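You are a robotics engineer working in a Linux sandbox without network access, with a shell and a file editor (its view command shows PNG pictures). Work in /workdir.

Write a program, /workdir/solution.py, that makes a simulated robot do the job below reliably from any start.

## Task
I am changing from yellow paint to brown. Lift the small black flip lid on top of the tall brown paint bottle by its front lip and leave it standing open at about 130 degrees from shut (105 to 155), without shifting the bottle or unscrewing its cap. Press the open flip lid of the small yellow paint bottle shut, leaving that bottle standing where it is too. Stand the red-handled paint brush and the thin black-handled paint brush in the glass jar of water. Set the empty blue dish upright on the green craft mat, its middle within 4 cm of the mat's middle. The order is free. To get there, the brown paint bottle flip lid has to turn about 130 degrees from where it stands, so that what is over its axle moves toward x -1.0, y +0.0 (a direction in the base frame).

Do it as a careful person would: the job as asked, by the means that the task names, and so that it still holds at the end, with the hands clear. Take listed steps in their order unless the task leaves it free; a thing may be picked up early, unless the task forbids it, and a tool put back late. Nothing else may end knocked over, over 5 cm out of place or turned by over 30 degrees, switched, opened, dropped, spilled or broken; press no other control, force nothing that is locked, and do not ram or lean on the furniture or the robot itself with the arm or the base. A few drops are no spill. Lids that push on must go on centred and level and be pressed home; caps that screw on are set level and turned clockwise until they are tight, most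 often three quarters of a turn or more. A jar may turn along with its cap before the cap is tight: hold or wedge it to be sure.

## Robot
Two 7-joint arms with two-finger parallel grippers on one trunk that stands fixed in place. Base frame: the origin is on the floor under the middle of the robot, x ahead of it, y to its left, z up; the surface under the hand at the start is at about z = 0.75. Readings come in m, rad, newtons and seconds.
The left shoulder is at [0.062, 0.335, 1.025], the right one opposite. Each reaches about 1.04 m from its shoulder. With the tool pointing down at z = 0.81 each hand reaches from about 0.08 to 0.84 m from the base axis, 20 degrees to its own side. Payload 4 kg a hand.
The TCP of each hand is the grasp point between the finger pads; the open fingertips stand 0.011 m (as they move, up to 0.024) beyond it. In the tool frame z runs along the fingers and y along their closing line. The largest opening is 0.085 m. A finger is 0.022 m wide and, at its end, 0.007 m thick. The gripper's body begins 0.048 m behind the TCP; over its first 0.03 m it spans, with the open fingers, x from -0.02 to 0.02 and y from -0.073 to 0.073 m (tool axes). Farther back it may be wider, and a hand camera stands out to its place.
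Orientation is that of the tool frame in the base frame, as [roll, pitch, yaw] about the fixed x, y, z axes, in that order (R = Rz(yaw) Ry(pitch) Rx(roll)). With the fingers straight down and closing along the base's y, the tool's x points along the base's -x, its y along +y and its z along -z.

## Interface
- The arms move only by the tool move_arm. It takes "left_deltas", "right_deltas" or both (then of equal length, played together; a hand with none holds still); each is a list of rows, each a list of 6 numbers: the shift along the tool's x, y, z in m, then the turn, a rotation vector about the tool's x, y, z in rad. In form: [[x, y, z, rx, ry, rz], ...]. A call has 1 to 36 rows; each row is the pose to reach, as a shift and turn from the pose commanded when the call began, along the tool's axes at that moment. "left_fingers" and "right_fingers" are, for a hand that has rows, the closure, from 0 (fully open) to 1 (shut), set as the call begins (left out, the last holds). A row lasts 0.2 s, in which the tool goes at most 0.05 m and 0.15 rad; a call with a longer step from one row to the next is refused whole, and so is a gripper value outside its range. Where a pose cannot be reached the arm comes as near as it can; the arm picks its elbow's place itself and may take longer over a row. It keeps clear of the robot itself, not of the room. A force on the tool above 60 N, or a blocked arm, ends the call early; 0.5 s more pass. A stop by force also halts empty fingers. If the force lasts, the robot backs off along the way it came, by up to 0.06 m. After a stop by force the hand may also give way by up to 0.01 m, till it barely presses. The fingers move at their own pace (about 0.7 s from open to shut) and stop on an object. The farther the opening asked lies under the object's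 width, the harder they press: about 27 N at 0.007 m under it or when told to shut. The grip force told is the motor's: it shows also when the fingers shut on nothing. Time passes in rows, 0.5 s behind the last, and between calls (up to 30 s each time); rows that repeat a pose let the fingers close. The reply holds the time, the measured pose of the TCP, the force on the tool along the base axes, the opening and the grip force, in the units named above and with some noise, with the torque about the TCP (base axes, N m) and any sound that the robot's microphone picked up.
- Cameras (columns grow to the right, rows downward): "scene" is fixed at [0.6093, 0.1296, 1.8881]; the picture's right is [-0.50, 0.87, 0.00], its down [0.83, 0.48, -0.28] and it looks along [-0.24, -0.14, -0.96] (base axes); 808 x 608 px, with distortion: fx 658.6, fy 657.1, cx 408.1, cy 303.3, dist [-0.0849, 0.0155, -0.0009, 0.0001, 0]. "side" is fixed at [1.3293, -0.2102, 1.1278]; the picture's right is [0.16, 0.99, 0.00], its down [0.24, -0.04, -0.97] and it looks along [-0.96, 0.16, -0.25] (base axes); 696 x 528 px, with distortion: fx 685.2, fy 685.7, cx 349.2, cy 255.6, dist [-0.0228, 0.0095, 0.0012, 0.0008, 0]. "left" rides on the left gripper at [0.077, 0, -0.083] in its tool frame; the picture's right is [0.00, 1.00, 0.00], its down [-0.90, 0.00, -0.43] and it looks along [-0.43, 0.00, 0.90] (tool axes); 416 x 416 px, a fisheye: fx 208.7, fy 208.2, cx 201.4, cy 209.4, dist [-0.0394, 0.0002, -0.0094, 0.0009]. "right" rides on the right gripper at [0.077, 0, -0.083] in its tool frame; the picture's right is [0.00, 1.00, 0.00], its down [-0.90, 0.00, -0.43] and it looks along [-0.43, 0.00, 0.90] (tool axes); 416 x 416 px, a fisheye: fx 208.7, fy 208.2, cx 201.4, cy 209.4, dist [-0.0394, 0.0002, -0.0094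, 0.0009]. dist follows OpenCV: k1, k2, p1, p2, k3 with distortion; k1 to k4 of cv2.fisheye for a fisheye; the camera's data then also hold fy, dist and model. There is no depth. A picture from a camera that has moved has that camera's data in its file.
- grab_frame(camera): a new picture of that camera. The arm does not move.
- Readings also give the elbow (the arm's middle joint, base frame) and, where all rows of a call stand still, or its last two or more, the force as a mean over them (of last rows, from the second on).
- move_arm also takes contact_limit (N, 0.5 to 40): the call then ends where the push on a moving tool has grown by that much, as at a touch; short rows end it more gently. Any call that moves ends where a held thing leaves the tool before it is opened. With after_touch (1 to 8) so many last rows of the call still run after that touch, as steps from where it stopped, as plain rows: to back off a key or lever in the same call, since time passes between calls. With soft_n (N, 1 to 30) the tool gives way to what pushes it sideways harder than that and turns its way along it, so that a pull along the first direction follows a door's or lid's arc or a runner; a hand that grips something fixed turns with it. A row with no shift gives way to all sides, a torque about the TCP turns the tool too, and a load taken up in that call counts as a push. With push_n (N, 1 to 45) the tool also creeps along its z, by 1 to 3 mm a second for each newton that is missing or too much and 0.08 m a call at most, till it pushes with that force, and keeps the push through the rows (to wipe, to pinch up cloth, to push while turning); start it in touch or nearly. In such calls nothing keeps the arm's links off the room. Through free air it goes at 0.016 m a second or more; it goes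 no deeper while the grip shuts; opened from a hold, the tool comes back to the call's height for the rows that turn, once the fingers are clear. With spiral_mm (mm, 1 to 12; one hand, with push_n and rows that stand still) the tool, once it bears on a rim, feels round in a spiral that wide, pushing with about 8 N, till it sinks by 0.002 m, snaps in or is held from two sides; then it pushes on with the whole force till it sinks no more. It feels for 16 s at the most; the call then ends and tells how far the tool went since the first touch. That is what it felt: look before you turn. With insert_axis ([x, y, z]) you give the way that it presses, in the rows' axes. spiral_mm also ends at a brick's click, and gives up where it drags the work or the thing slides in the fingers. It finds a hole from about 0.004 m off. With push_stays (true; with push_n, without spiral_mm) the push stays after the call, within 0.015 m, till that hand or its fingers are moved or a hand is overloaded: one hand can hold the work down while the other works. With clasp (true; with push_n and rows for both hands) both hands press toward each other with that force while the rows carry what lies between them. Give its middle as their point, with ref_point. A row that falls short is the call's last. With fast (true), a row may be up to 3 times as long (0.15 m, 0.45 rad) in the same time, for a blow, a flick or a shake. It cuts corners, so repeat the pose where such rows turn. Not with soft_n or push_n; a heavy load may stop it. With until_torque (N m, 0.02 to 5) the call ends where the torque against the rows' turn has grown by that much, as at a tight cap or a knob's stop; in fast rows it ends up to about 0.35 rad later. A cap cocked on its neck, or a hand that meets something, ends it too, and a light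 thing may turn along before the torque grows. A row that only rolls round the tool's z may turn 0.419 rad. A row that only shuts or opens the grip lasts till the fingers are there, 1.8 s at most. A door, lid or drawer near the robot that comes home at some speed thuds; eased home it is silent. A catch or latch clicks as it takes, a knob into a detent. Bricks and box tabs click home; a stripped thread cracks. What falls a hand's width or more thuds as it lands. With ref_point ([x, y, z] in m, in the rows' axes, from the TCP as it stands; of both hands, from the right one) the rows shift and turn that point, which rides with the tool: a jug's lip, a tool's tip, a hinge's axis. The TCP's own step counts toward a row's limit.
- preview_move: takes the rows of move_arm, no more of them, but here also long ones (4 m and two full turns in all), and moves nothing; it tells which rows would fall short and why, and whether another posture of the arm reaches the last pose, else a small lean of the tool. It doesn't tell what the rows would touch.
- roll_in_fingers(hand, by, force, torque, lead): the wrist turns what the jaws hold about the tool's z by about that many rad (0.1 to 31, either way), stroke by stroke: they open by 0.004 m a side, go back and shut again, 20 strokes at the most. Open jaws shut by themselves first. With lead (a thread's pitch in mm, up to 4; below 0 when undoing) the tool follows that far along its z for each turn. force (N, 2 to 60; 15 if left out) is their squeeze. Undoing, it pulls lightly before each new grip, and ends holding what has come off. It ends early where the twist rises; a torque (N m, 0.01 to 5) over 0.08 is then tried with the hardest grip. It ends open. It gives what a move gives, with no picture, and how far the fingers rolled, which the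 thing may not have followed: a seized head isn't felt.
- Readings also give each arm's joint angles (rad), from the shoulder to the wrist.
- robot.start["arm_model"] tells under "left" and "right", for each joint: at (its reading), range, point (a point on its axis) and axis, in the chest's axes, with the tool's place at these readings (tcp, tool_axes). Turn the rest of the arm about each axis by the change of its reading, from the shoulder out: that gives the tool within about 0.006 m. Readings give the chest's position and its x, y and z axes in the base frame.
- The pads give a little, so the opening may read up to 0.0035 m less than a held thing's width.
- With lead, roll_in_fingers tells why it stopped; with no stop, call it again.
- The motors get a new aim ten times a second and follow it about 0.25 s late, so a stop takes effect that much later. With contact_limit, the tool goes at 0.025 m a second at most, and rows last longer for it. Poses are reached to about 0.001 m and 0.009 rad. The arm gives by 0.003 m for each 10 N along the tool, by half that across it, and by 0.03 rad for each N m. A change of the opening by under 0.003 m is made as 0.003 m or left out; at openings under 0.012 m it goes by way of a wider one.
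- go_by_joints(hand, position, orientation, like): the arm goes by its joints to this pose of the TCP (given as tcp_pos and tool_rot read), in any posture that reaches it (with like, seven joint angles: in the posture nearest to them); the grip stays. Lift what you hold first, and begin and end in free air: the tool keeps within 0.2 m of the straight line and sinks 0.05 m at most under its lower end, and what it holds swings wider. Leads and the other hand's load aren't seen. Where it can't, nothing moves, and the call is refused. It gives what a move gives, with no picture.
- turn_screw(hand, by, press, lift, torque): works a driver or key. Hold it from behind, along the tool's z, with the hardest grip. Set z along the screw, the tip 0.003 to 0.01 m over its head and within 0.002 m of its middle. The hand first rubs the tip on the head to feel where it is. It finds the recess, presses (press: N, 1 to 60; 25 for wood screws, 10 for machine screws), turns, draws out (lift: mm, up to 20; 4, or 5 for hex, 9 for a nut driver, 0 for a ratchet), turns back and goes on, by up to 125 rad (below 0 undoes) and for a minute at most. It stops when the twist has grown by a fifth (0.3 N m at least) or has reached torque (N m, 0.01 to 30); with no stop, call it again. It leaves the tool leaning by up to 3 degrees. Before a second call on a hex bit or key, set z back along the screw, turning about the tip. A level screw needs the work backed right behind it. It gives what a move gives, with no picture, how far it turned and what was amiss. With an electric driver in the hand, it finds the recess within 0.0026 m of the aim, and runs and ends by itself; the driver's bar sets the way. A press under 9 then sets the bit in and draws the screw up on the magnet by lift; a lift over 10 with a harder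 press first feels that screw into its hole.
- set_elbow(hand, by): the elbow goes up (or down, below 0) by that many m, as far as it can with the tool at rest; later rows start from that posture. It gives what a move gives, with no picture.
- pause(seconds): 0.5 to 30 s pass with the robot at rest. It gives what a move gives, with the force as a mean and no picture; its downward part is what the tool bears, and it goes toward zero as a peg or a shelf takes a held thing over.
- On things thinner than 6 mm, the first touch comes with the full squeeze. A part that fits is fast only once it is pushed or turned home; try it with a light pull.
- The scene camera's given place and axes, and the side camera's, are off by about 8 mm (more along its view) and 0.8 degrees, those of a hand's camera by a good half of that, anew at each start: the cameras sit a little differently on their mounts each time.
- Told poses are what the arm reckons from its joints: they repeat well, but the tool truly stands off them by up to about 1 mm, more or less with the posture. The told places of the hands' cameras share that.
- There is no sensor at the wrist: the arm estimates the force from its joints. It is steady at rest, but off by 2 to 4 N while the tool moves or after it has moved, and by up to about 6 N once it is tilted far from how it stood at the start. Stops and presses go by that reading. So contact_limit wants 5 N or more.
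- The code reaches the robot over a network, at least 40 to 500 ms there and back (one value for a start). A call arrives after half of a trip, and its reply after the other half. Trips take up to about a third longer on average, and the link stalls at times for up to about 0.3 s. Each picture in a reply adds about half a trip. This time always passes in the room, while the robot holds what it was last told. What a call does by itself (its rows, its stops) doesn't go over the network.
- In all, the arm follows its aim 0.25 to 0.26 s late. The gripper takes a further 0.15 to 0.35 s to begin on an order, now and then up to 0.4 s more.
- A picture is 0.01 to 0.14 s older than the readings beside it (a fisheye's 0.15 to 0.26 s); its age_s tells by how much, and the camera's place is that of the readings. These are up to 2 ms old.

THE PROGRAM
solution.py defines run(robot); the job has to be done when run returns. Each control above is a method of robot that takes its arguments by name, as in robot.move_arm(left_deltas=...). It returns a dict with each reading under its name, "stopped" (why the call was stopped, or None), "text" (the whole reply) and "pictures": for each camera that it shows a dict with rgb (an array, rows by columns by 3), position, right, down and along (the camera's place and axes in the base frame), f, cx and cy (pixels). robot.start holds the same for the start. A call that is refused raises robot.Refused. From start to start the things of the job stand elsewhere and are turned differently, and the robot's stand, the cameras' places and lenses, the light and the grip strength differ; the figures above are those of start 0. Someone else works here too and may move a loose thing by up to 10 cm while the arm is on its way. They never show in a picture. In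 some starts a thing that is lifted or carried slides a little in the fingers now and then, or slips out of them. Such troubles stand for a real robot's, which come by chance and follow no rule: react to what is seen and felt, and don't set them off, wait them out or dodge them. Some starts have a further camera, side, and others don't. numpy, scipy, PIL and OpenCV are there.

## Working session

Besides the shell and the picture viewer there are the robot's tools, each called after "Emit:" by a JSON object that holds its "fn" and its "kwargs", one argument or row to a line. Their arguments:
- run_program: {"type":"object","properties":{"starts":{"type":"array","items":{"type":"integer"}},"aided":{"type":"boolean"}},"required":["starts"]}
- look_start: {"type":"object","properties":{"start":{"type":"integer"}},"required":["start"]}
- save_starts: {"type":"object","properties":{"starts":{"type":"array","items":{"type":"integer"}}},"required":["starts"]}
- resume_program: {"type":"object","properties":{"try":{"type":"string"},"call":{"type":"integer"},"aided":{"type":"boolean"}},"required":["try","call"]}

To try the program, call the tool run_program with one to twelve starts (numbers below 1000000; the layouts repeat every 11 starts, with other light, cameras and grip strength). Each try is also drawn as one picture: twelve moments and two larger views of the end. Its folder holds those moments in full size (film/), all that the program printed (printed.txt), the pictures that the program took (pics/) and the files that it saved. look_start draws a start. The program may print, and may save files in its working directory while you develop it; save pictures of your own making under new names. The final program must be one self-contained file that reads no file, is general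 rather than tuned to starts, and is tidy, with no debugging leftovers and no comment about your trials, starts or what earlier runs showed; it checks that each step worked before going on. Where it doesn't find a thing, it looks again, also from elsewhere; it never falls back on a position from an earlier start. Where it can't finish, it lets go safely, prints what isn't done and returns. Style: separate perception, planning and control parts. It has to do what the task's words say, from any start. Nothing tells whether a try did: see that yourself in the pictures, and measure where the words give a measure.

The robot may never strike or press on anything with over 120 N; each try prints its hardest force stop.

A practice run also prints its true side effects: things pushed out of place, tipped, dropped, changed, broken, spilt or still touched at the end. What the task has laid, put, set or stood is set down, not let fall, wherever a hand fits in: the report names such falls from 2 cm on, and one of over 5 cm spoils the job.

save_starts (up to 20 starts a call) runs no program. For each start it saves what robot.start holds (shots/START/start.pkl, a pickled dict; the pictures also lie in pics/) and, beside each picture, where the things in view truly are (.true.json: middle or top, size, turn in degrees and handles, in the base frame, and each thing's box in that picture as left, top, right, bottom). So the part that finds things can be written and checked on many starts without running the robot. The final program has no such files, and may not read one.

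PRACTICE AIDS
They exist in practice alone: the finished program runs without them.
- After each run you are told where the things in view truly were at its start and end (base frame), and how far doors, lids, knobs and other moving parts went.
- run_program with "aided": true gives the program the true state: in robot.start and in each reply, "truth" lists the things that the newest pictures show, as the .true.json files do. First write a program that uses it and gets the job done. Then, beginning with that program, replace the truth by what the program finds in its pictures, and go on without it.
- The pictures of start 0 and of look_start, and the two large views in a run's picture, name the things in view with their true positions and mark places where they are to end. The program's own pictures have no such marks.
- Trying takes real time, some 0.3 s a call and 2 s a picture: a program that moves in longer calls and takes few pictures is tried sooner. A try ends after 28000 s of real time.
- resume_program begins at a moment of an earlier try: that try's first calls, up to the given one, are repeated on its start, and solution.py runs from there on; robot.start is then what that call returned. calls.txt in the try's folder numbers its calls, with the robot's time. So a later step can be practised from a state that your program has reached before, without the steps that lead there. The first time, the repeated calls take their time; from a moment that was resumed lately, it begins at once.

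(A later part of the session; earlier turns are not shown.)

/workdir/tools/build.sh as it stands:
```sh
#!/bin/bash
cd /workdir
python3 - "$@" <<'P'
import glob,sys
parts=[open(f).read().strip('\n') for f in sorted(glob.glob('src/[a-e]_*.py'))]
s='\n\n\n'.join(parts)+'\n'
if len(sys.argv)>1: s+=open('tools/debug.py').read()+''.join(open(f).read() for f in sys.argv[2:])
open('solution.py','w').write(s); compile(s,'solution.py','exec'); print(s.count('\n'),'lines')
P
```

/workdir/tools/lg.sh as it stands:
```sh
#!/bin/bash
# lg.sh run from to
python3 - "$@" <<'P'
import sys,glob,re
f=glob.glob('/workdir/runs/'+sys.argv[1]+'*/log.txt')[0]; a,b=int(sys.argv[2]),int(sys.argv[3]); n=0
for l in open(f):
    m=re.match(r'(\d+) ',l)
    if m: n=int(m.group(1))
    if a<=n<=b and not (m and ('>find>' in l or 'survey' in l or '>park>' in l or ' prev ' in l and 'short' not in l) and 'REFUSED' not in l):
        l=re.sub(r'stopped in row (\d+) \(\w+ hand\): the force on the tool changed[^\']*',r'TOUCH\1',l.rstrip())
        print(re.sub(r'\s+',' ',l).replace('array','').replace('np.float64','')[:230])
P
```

Emit:
{"fn": "run_program", "kwargs": {
  "starts": [104,109,102],
  "aided": true
}}

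```text
start 104: the program ran to its end; ended at 773 s after 436 calls; force stops 0; side effects: none; picture: runs/018_start104/film.png
truly, at the start (base frame, m): brown paint bottle flip lid middle [0.588, 0.1, 0.9], turned to -0.0 degrees (shut 0.0, open 165.0); flat paint brush middle [0.614, -0.275, 0.754], turned -180.0 degrees; brush water jar middle [0.518, -0.336, 0.797], turned -178.0 degrees; round paint brush middle [0.729, -0.275, 0.754], turned -179.0 degrees; blue mixing dish middle [0.555, -0.245, 0.764], turned 90.0 degrees; green craft mat middle [0.454, 0.3, 0.751], turned 145.0 degrees; yellow paint bottle flip lid middle [0.453, -0.203, 0.855], turned to 100.0 degrees (shut 0.0, open 165.0); white paint bottle flip lid middle [0.44, -0.245, 0.846], turned to -0.0 degrees (shut 0.0, open 165.0); white paint bottle cap middle [0.44, -0.245, 0.835], turned 75.0 degrees; loaded glue stick middle [0.287, 0.011, 0.881], slid to 0.0 (shut 0.0, open 0.055); yellow paint bottle cap middle [0.47, -0.2, 0.835], turned 100.0 degrees; white paint bottle middle [0.44, -0.245, 0.794], turned 75.0 degrees; yellow paint bottle middle [0.47, -0.2, 0.794], turned 100.0 degrees; hot glue gun middle [0.304, -0.006, 0.827], turned 90.0 degrees; brown paint bottle cap middle [0.587, 0.1, 0.889], turned 90.0 degrees; glue gun plug middle [0.361, -0.352, 0.789], turned 90.0 degrees
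truly, at the end (base frame, m): brown paint bottle flip lid middle [0.56, 0.102, 0.905], turned to 131.6 degrees (shut 0.0, open 165.0); flat paint brush middle [0.513, -0.353, 0.836], turned 176.0 degrees; brush water jar middle [0.518, -0.336, 0.797], turned -178.0 degrees; round paint brush middle [0.522, -0.352, 0.832], turned 166.0 degrees; blue mixing dish middle [0.454, 0.301, 0.766], turned 83.0 degrees; green craft mat middle [0.454, 0.3, 0.751], turned 145.0 degrees; yellow paint bottle flip lid middle [0.471, -0.2, 0.846], turned to -0.0 degrees (shut 0.0, open 165.0); heat tool plug middle [0.361, -0.448, 0.789], turned 90.0 degrees; heat tool switch middle [0.534, -0.54, 0.803], slid to 0.0 (shut 0.0, open 0.006); glue gun plug middle [0.361, -0.352, 0.789], turned 90.0 degrees; craft heat tool middle [0.538, -0.511, 0.776], turned 82.0 degrees
truly, parts that move: brown paint bottle flip lid turns from 0 (shut) to 165 (open) degrees: -0 at the start, -0 to 131.6 on the way, 131.6 at the end; yellow paint bottle flip lid turns from 0 (shut) to 165 (open) degrees: 100 at the start, -0 to 100 on the way, -0 at the end; white paint bottle flip lid turns from 0 (shut) to 165 (open) degrees: -0 at the start, -0 to -0 on the way, -0 at the end; loaded glue stick slides from 0 (shut) to 55 (open) mm: 0 at the start, 0 to 0 on the way, 0 at the end; glue gun trigger turns from 0 (shut) to 20 (open) degrees: -0 at the start, -0 to -0 on the way, -0 at the end; heat tool switch slides from 0 (shut) to 6 (open) mm: 0 at the start, 0 to 0 on the way, 0 at the end; glue gun switch slides from 0 (shut) to 5 (open) mm: -0 at the start, -0 to -0 on the way, -0 at the end; decoupage glue bottle flip lid turns from 0 (shut) to 165 (open) degrees: -0 at the start, -0 to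 -0 on the way, -0 at the end
[436] The job is done.
[436] real 683 cpu 103

start 109: the program ran to its end; ended at 863 s after 475 calls; force stops 0; side effects: none; picture: runs/018_start109/film.png
truly, at the start (base frame, m): brown paint bottle flip lid middle [0.537, 0.101, 0.9], turned to -0.0 degrees (shut 0.0, open 165.0); flat paint brush middle [0.564, -0.275, 0.754], turned -180.0 degrees; brush water jar middle [0.425, -0.335, 0.797], turned 90.0 degrees; round paint brush middle [0.679, -0.275, 0.754], turned -179.0 degrees; blue mixing dish middle [0.505, -0.245, 0.764], turned 90.0 degrees; green craft mat middle [0.403, 0.301, 0.751], turned 145.0 degrees; yellow paint bottle flip lid middle [0.403, -0.203, 0.855], turned to 100.0 degrees (shut 0.0, open 165.0); white paint bottle flip lid middle [0.391, -0.245, 0.846], turned to -0.0 degrees (shut 0.0, open 165.0); white paint bottle cap middle [0.39, -0.245, 0.835], turned 75.0 degrees; yellow paint bottle cap middle [0.42, -0.2, 0.835], turned 100.0 degrees; brown paint bottle cap middle [0.537, 0.101, 0.889], turned 90.0 degrees; white paint bottle middle [0.39, -0.245, 0.794], turned 75.0 degrees; yellow paint bottle middle [0.42, -0.2, 0.794], turned 100.0 degrees; glue gun plug middle [0.312, -0.352, 0.789], turned 90.0 degrees; yellow paint dish middle [0.515, -0.155, 0.764], turned 90.0 degrees; decoupage glue bottle flip lid middle [0.596, 0.11, 0.842], turned to -0.0 degrees (shut 0.0, open 165.0)
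truly, at the end (base frame, m): brown paint bottle flip lid middle [0.509, 0.105, 0.906], turned to 130.2 degrees (shut 0.0, open 165.0); flat paint brush middle [0.415, -0.351, 0.837], turned 169.0 degrees; brush water jar middle [0.425, -0.335, 0.797], turned 90.0 degrees; round paint brush middle [0.434, -0.353, 0.836], turned -73.0 degrees; blue mixing dish middle [0.404, 0.301, 0.766], turned 93.0 degrees; green craft mat middle [0.403, 0.301, 0.751], turned 145.0 degrees; yellow paint bottle flip lid middle [0.42, -0.201, 0.846], turned to -0.0 degrees (shut 0.0, open 165.0); heat tool plug middle [0.312, -0.448, 0.789], turned 90.0 degrees; heat tool switch middle [0.485, -0.539, 0.803], slid to 0.0 (shut 0.0, open 0.006); glue gun plug middle [0.312, -0.352, 0.789], turned 90.0 degrees; craft heat tool middle [0.489, -0.511, 0.776], turned 82.0 degrees
truly, parts that move: brown paint bottle flip lid turns from 0 (shut) to 165 (open) degrees: -0 at the start, -0 to 130.2 on the way, 130.2 at the end; yellow paint bottle flip lid turns from 0 (shut) to 165 (open) degrees: 100 at the start, -0 to 100 on the way, -0 at the end; white paint bottle flip lid turns from 0 (shut) to 165 (open) degrees: -0 at the start, -0 to -0 on the way, -0 at the end; decoupage glue bottle flip lid turns from 0 (shut) to 165 (open) degrees: -0 at the start, -0 to -0 on the way, -0 at the end; loaded glue stick slides from 0 (shut) to 55 (open) mm: 0 at the start, 0 to 0 on the way, 0 at the end; glue gun trigger turns from 0 (shut) to 20 (open) degrees: -0 at the start, -0 to -0 on the way, -0 at the end; heat tool switch slides from 0 (shut) to 6 (open) mm: 0 at the start, 0 to 0 on the way, 0 at the end
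[358] Trying to stand the black brush in the jar: what the hand held has slipped out
[475] The job is done.
[475] real 775 cpu 134

start 102: the program ran to its end; ended at 933 s after 504 calls; force stops 0; side effects: none; picture: runs/018_start102/film.png
truly, at the start (base frame, m): brown paint bottle flip lid middle [0.637, 0.101, 0.9], turned to -0.0 degrees (shut 0.0, open 165.0); flat paint brush middle [0.664, -0.275, 0.754], turned -180.0 degrees; brush water jar middle [0.546, -0.336, 0.797], turned -179.0 degrees; round paint brush middle [0.779, -0.275, 0.754], turned -179.0 degrees; blue mixing dish middle [0.605, -0.245, 0.764], turned 90.0 degrees; green craft mat middle [0.503, 0.301, 0.751], turned 145.0 degrees; yellow paint bottle flip lid middle [0.503, -0.203, 0.855], turned to 100.0 degrees (shut 0.0, open 165.0); white paint bottle flip lid middle [0.491, -0.245, 0.846], turned to -0.0 degrees (shut 0.0, open 165.0); white paint bottle cap middle [0.49, -0.245, 0.835], turned 75.0 degrees; loaded glue stick middle [0.337, 0.011, 0.881], slid to 0.0 (shut 0.0, open 0.055); yellow paint bottle cap middle [0.52, -0.2, 0.835], turned 100.0 degrees; brown paint bottle cap middle [0.637, 0.101, 0.889], turned 90.0 degrees; white paint bottle middle [0.49, -0.245, 0.794], turned 75.0 degrees; glue gun plug middle [0.412, -0.352, 0.789], turned 90.0 degrees; hot glue gun middle [0.354, -0.006, 0.827], turned 90.0 degrees; yellow paint bottle middle [0.52, -0.2, 0.794], turned 100.0 degrees
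truly, at the end (base frame, m): brown paint bottle flip lid middle [0.611, 0.101, 0.905], turned to 134.4 degrees (shut 0.0, open 165.0); flat paint brush middle [0.542, -0.353, 0.836], turned 178.0 degrees; brush water jar middle [0.546, -0.336, 0.797], turned -179.0 degrees; round paint brush middle [0.551, -0.352, 0.832], turned 175.0 degrees; blue mixing dish middle [0.502, 0.3, 0.766], turned 90.0 degrees; green craft mat middle [0.503, 0.301, 0.751], turned 145.0 degrees; yellow paint bottle flip lid middle [0.519, -0.2, 0.846], turned to -0.0 degrees (shut 0.0, open 165.0); heat tool plug middle [0.412, -0.448, 0.789], turned 90.0 degrees; glue gun plug middle [0.412, -0.352, 0.789], turned 90.0 degrees; heat tool switch middle [0.585, -0.539, 0.803], slid to 0.0 (shut 0.0, open 0.006)
truly, parts that move: brown paint bottle flip lid turns from 0 (shut) to 165 (open) degrees: -0 at the start, -0 to 134.4 on the way, 134.4 at the end; yellow paint bottle flip lid turns from 0 (shut) to 165 (open) degrees: 100 at the start, -0 to 100 on the way, -0 at the end; white paint bottle flip lid turns from 0 (shut) to 165 (open) degrees: -0 at the start, -0 to -0 on the way, -0 at the end; loaded glue stick slides from 0 (shut) to 55 (open) mm: 0 at the start, 0 to 0 on the way, 0 at the end; glue gun trigger turns from 0 (shut) to 20 (open) degrees: -0 at the start, -0 to -0 on the way, -0 at the end; glue gun switch slides from 0 (shut) to 5 (open) mm: -0 at the start, -0 to -0 on the way, -0 at the end; decoupage glue bottle flip lid turns from 0 (shut) to 165 (open) degrees: -0 at the start, -0 to -0 on the way, -0 at the end; heat tool switch slides from 0 (shut) to 6 (open) mm: 0 at the start, 0 to 0 on the way, 0 at the end
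[272] Trying to stand the red brush in the jar: what the hand held has slipped out
[303] Trying to stand the red brush in the jar: the way is out of reach
[504] The job is done.
[504] real 814 cpu 129
```

```bash
cd /workdir; tools/lg.sh 018_start102 255 350 | grep -v woode~bee | cut -c1-210; echo; tools/lg.sh 018_start109 345 365 | grep -v woode~bee | cut -c1-210
```

```text
 # find red brush {'tip': ([ 0.6637, -0.18 , 0.7543]), 'axis': ([ 0.0027, -1. , 0. ])} (2s)
 # best_pinch 0.152 open 0.0148 off -0.0019 slack 0.0045 (0s)
 # plan right cost 0.002 z0 [ 0. 0. -1.] end [ 0.553 -0.301 0.928] z [ 0. -0.93 -0.37] (0s)
262 t501 r move stand_brush>take_brush>begin>travel>rise>move [ 0.7081 -0.2963 1.0028] F[ 1.2 -0.4 0.7] w0.0853
263 t503 r go_b stand_brush>take_brush>begin>travel>swing [ 0.662 -0.3319 1.0013] F[ 0.2 0.6 -0.9] w0.0853
265 t505 r move stand_brush>take_brush>begin>travel>move [ 0.6624 -0.3324 0.8552] F[-0.1 0.6 0.9] w0.0853
 # best_pinch 0.152 open 0.0146 off -0.0020 slack 0.0040 (0s)
268 t509 r move stand_brush>take_brush>grip [ 0.6622 -0.3322 0.8545] F[-0.1 0.4 0.8] w0.0151
 HELD flat [56. 1. 45.] tilt 90
269 t510 r move stand_brush>take_brush>move [ 0.663 -0.331 0.7991] F[ 1.5 -0.7 0. ] w0.0151
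 HELD flat [57. 2. 20.] tilt 90
270 t514 r move stand_brush>take_brush>feel [ 0.6622 -0.3318 0.7744] F[-0.8 0.2 1.1] w0.0148 ["TOUCH16's line, as far along as "]
 HELD flat [57. -0. 20.] tilt 90
271 t516 r move stand_brush>take_brush>take>grip [ 0.6623 -0.3317 0.7744] F[-0.4 0.3 0.4] w0.0067
272 t518 r move stand_brush>carry>move [ 0.6618 -0.3319 0.9259] F[-0.2 0.3 -0.7] w0.0 ['heard: thud', 'stopped in row 8 (right hand): the held thing left the tool; the commanded pose is now the measured one']
!!! Trying to stand the red brush in the jar: what the hand held has slipped out
273 t520 r move withdraw>withdraw>move [ 0.6617 -0.3322 0.9762] F[ 0.2 -0.2 -1. ] w0.0
274 t520 r move withdraw>withdraw>rise>move [ 0.6616 -0.3323 1.0007] F[ 0.6 -1.2 -1.1] w0.0
 # find jar {'foot': ([ 0.5455, -0.336 , 0.7503])} (1s)
 # is_standing red brush False {'tip': ([ 0.6615, -0.2369, 0.7543]), 'axis': ([ 0.0027, -1. , 0. ])} (1s)
 # find red brush {'tip': ([ 0.6605, -0.2295, 0.7543]), 'axis': ([-0.0097, -1. , 0. ])} (2s)
 # best_pinch 0.124 open 0.0193 off -0.0002 slack 0.0110 (0s)
 # plan right cost 0.006 z0 [ 0. 0. -1.] end [ 0.533 -0.381 0.902] z [ 0.25 0.89 -0.37] (2s)
301 t557 r move stand_brush>take_brush>begin>travel>rise>move [ 0.7047 -0.3545 1.0018] F[-0.3 0.3 -2. ] w0.0853
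302 t559 r go_b stand_brush>take_brush>begin>travel>swing [ 0.6593 -0.3531 1.0017] F[ 0.3 -0.5 0.2] w0.0853
303 t559 r prev stand_brush>take_brush>begin>travel>reaches [ 0.6593 -0.3531 1.0017] F[ 0.3 -0.5 0.2] w0.0853 ['right hand would fall short: row 20, 21, 22, 23, 24, 25, 26, 27, 28, 29, 30 (row 20: joint 6, 7 at
!!! Trying to stand the red brush in the jar: the way is out of reach
 # find jar {'foot': ([ 0.5455, -0.336 , 0.7503])} (1s)
 # is_standing red brush False {'tip': ([ 0.6605, -0.2295, 0.7543]), 'axis': ([-0.0097, -1. , 0. ])} (1s)
 # find red brush {'tip': ([ 0.6608, -0.2295, 0.7543]), 'axis': ([-0.0125, -0.9999, 0. ])} (3s)
 # best_pinch 0.124 open 0.0193 off -0.0002 slack 0.0110 (0s)
 # plan right cost 0.012 z0 [ 0. 0. -1.] end [ 0.546 -0.289 0.902] z [-0.01 -0.93 -0.37] (6s)
329 t598 r move stand_brush>take_brush>begin>travel>rise>move [ 0.703 -0.3467 1.0019] F[-0.8 -0.2 0.1] w0.0853
330 t607 r go_b stand_brush>take_brush>begin>travel>swing [ 0.6591 -0.3536 1.0016] F[ 0.4 -0.3 -0.3] w0.0853
332 t609 r move stand_brush>take_brush>begin>travel>move [ 0.6585 -0.3533 0.8548] F[ 0. 0. -0.1] w0.0853
 # best_pinch 0.124 open 0.0198 off 0.0000 slack 0.0120 (0s)
335 t613 r move stand_brush>take_brush>grip [ 0.6581 -0.3534 0.8544] F[-0.2 -0.1 -0.7] w0.02
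 HELD flat [-32. -0. 45.] tilt 90
336 t614 r move stand_brush>take_brush>move [ 0.6592 -0.3557 0.7995] F[ 0. -0.5 -0.7] w0.02
 HELD flat [-32. 0. 20.] tilt 90
337 t618 r move stand_brush>take_brush>feel [ 0.6595 -0.3557 0.7742] F[-1.1 -0.3 0.6] w0.0203 ["TOUCH16's line, as far along as "]
 HELD flat [-32. 0. 20.] tilt 90
338 t620 r move stand_brush>take_brush>take>grip [ 0.6597 -0.3556 0.7743] F[ 0. -0.1 0.3] w0.0075
 TRUE flat ~ush [0.547, -0.229, 0.938] 90
 HELD flat [-32. -1. 20.] tilt 90
339 t623 r move stand_brush>carry>move [ 0.5462 -0.2606 0.958 ] F[-0.7 -0.2 -1.1] w0.0075
 HELD flat [-32. -0. 20.] tilt 90
 HELD flat [-32. -0. 20.] tilt 90
 TRUE flat ~ush [0.546, -0.368, 0.959] 158
 HELD flat [-34. -0. 20.] tilt 158
342 t628 r move stand_brush>carry>move [ 0.5455 -0.3628 0.9978] F[-1.1 -1.1 -0.2] w0.0075
 TRUE flat ~ush [0.544, -0.358, 0.87] 158
 HELD flat [-34. 0. 19.] tilt 158
343 t634 r move stand_brush>feel [ 0.5445 -0.3524 0.9084] F[-0.3 -1.5 -0.4] w0.0075
 TRUE flat ~ush [0.545, -0.352, 0.843] 157
 HELD flat [-33. 0. 20.] tilt 157
344 t636 r move stand_brush>feel [ 0.5454 -0.3461 0.8812] F[-1.2 -3. 0.1] w0.0075 ["TOUCH9's line, as far along as t"]
 TRUE flat ~ush [0.543, -0.353, 0.836] 150
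345 t638 r move stand_brush>release>grip [ 0.5455 -0.3463 0.8814] F[-1.2 -3. 0.2] w0.0255
346 t639 r move withdraw>withdraw>move [ 0.5458 -0.3003 0.9 ] F[-0.9 -1.5 -0.1] w0.0255
347 t640 r move withdraw>withdraw>rise>move [ 0.5456 -0.3003 1.0084] F[-0.6 -0.9 0. ] w0.0255

 # find black brush {'tip': ([0.5172, 0.0276, 0.755 ]), 'axis': ([ 0.8737, -0.4865, 0. ])} (2s)
 # best_pinch 0.124 open 0.0175 off 0.0000 slack 0.0120 (0s)
 # plan right cost 0.022 z0 [ 0. 0. -1.] end [ 0.453 -0.28 0.898] z [-0.24 -0.94 -0.26] (28s)
348 t661 r move stand_brush>take_brush>begin>travel>rise>move [ 0.6393 -0.0366 1.0018] F[ 0.3 -1.4 -1.6] w0.085
349 t668 r go_b stand_brush>take_brush>begin>travel>swing [ 0.6261 -0.0328 1.0014] F[ 1.1 -0.8 0.3] w0.085
351 t670 r move stand_brush>take_brush>begin>travel>move [ 0.6245 -0.0333 0.8557] F[-0.7 -1.3 -1.4] w0.085
 # best_pinch 0.124 open 0.0130 off -0.0022 slack 0.0030 (0s)
354 t673 r move stand_brush>take_brush>grip [ 0.6246 -0.0334 0.8554] F[-1.4 -1. -2.2] w0.0133
 TRUE bare ~tag [0.635, -0.165, 0.752] 0
 HELD round [-36. -3. 46.] tilt 89
355 t674 r move stand_brush>take_brush>move [ 0.6263 -0.0362 0.8004] F[-0.8 -0.1 -0.2] w0.0133
 TRUE bare ~tag [0.605, -0.085, 0.752] 0; bare ~tag [0.635, -0.165, 0.752] 0
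 HELD round [-37. -2. 20.] tilt 89
356 t678 r move stand_brush>take_brush>feel [ 0.6272 -0.0356 0.7741] F[ 1.1 -0.2 -1.1] w0.0137 ["TOUCH17's line, as far along as "]
 TRUE round~ush [0.595, -0.017, 0.754] 90; bare ~tag [0.605, -0.085, 0.752] 0; bare ~tag [0.635, -0.165, 0.752] 0
 HELD round [-37. -1. 20.] tilt 90
357 t680 r move stand_brush>take_brush>take>grip [ 0.6272 -0.0356 0.774 ] F[ 1.2 -0.2 -1.2] w0.0059
 TRUE round~ush [0.598, -0.03, 0.754] 89; bare ~tag [0.605, -0.085, 0.752] 0
358 t682 r move stand_brush>carry>move [ 0.6249 -0.0335 0.886 ] F[-0.8 -0.8 -0.5] w0.0 ['heard: thud', 'stopped in row 6 (right hand): the held thing left the tool; the commanded pose is now the measured one']
!!! Trying to stand the black brush in the jar: what the hand held has slipped out
359 t683 r move withdraw>withdraw>move [ 0.6249 -0.0335 0.9364] F[-1.4 1.1 -1.1] w0.0
360 t684 r move withdraw>withdraw>rise>move [ 0.6254 -0.0334 1.0017] F[ 0.8 0.4 -0.4] w0.0
```

View /workdir/runs/018_start102/film.png

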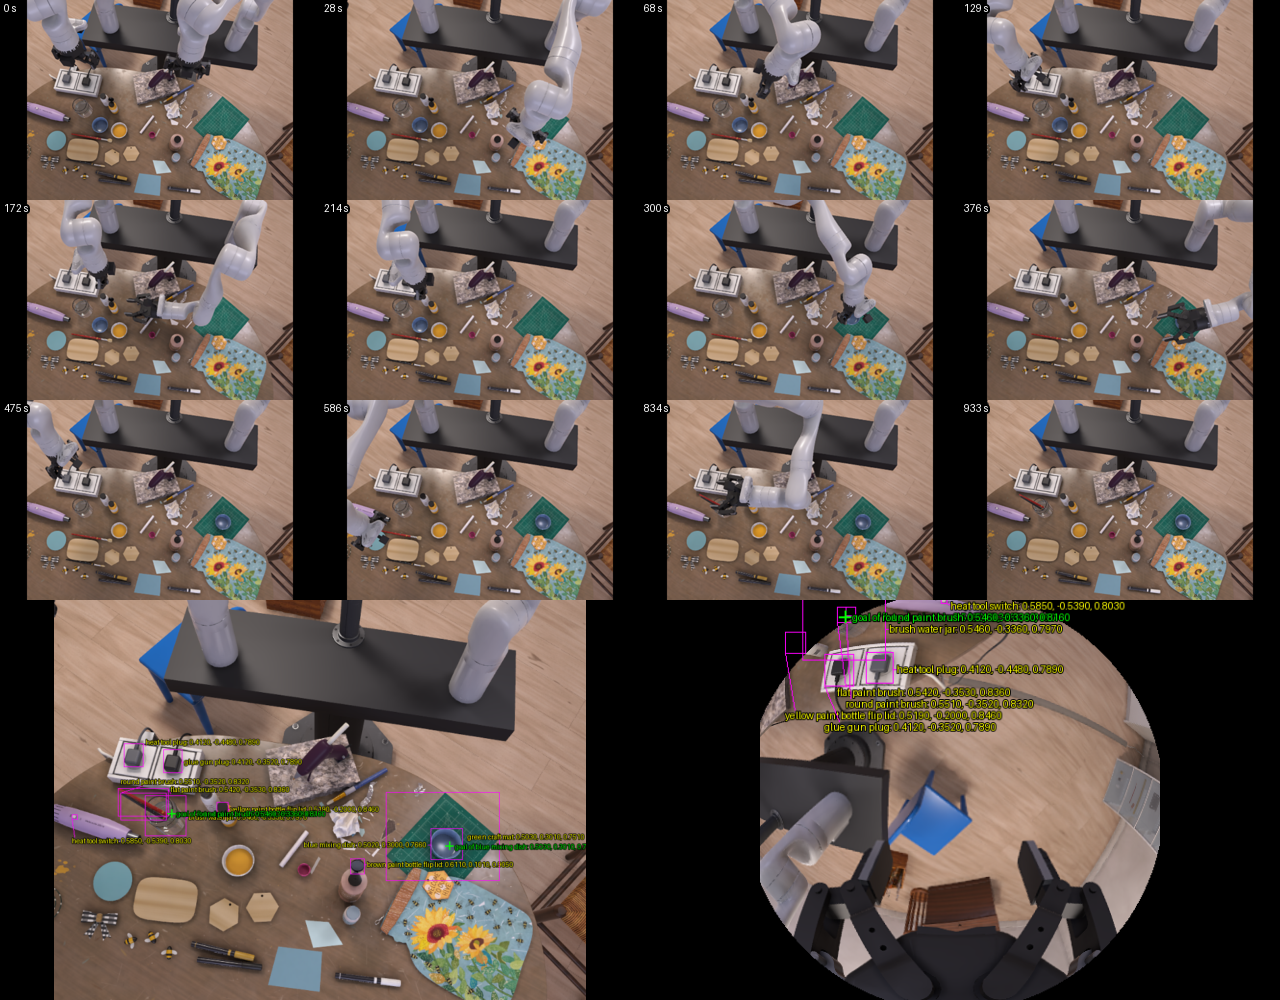

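```bash
cd /workdir; tools/build.sh debug; grep -h "# plan\|!!!" runs/018_start*/log.txt | cut -c1-150 | head -40
```

```text
1818 lines
   # plan right cost 0.000 z0 [ 0.  0. -1.] end [ 0.519 -0.201  0.863] z [ 0.  0. -1.] (0s)
   # plan left cost 0.002 z0 [ 0.02 -0.98 -0.21] end [ 0.518 -0.196  0.81 ] z [ 0.02 -0.98 -0.21] (0s)
   # plan right cost 0.014 z0 [ 0.18  0.18 -0.97] end [0.489 0.287 0.848] z [ 0.18  0.18 -0.97] (1s)
   # plan right cost 0.000 z0 [-0.01  1.   -0.  ] end [ 0.649 -0.003  0.989] z [-0.01  1.   -0.  ] (0s)
   # plan left cost 0.000 z0 [ 0.34 -0.92 -0.21] end [0.635 0.106 0.862] z [ 0.34 -0.92 -0.21] (0s)
   # plan right cost 0.002 z0 [ 0.  0. -1.] end [ 0.553 -0.301  0.928] z [ 0.   -0.93 -0.37] (0s)
!!! Trying to stand the red brush in the jar: what the hand held has slipped out
   # plan right cost 0.006 z0 [ 0.  0. -1.] end [ 0.533 -0.381  0.902] z [ 0.25  0.89 -0.37] (2s)
!!! Trying to stand the red brush in the jar: the way is out of reach
   # plan right cost 0.012 z0 [ 0.  0. -1.] end [ 0.546 -0.289  0.902] z [-0.01 -0.93 -0.37] (6s)
   # plan right cost 0.020 z0 [ 0.07  0.   -1.  ] end [ 0.534 -0.118  0.784] z [ 0.  0. -1.] (6s)
   # plan right cost 0.023 z0 [ 0.  0. -1.] end [ 0.558 -0.277  0.898] z [ 0.01 -0.97 -0.26] (25s)
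!!! The job is done.
!!! real 814 cpu 129
   # plan right cost 0.000 z0 [ 0.  0. -1.] end [ 0.471 -0.2    0.864] z [ 0.  0. -1.] (0s)
   # plan left cost 0.003 z0 [-0.03 -0.98 -0.21] end [ 0.47  -0.196  0.81 ] z [-0.03 -0.98 -0.21] (0s)
   # plan right cost 0.014 z0 [ 0.22  0.13 -0.97] end [0.438 0.291 0.848] z [ 0.22  0.13 -0.97] (1s)
   # plan right cost 0.000 z0 [ 0.  1. -0.] end [ 0.598 -0.004  0.988] z [ 0.  1. -0.] (0s)
   # plan left cost 0.000 z0 [ 0.33 -0.92 -0.21] end [0.586 0.105 0.862] z [ 0.33 -0.92 -0.21] (0s)
   # plan right cost 0.000 z0 [ 0.  0. -1.] end [ 0.517 -0.301  0.932] z [ 0.   -0.93 -0.37] (2s)
   # plan right cost 0.033 z0 [ 0.  0. -1.] end [ 0.469 -0.093  0.784] z [ 0.  0. -1.] (7s)
   # plan right cost 0.020 z0 [ 0.  0. -1.] end [ 0.53  -0.277  0.898] z [-0.   -0.97 -0.26] (15s)
!!! The job is done.
!!! real 683 cpu 103
   # plan right cost 0.000 z0 [ 0.  0. -1.] end [ 0.42  -0.201  0.864] z [ 0.  0. -1.] (0s)
   # plan left cost 0.003 z0 [-0.08 -0.98 -0.21] end [ 0.419 -0.197  0.81 ] z [-0.08 -0.98 -0.21] (0s)
   # plan right cost 0.018 z0 [-0.13  0.22 -0.97] end [0.412 0.284 0.849] z [-0.13  0.22 -0.97] (2s)
   # plan right cost 0.000 z0 [-0.  1. -0.] end [ 0.548 -0.003  0.989] z [-0.  1. -0.] (0s)
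   # plan left cost 0.000 z0 [ 0.33 -0.92 -0.21] end [0.535 0.106 0.862] z [ 0.33 -0.92 -0.21] (0s)
   # plan right cost 0.000 z0 [ 0.  0. -1.] end [ 0.435 -0.302  0.933] z [-0.24 -0.9  -0.37] (0s)
   # plan right cost 0.029 z0 [ 0.  0. -1.] end [ 0.625 -0.032  0.785] z [ 0.  0. -1.] (6s)
   # plan right cost 0.022 z0 [ 0.  0. -1.] end [ 0.453 -0.28   0.898] z [-0.24 -0.94 -0.26] (28s)
!!! Trying to stand the black brush in the jar: what the hand held has slipped out
   # plan right cost 0.008 z0 [ 0.  0. -1.] end [ 0.44  -0.307  0.933] z [-0.04 -0.93 -0.37] (10s)
!!! The job is done.
!!! real 775 cpu 134
```

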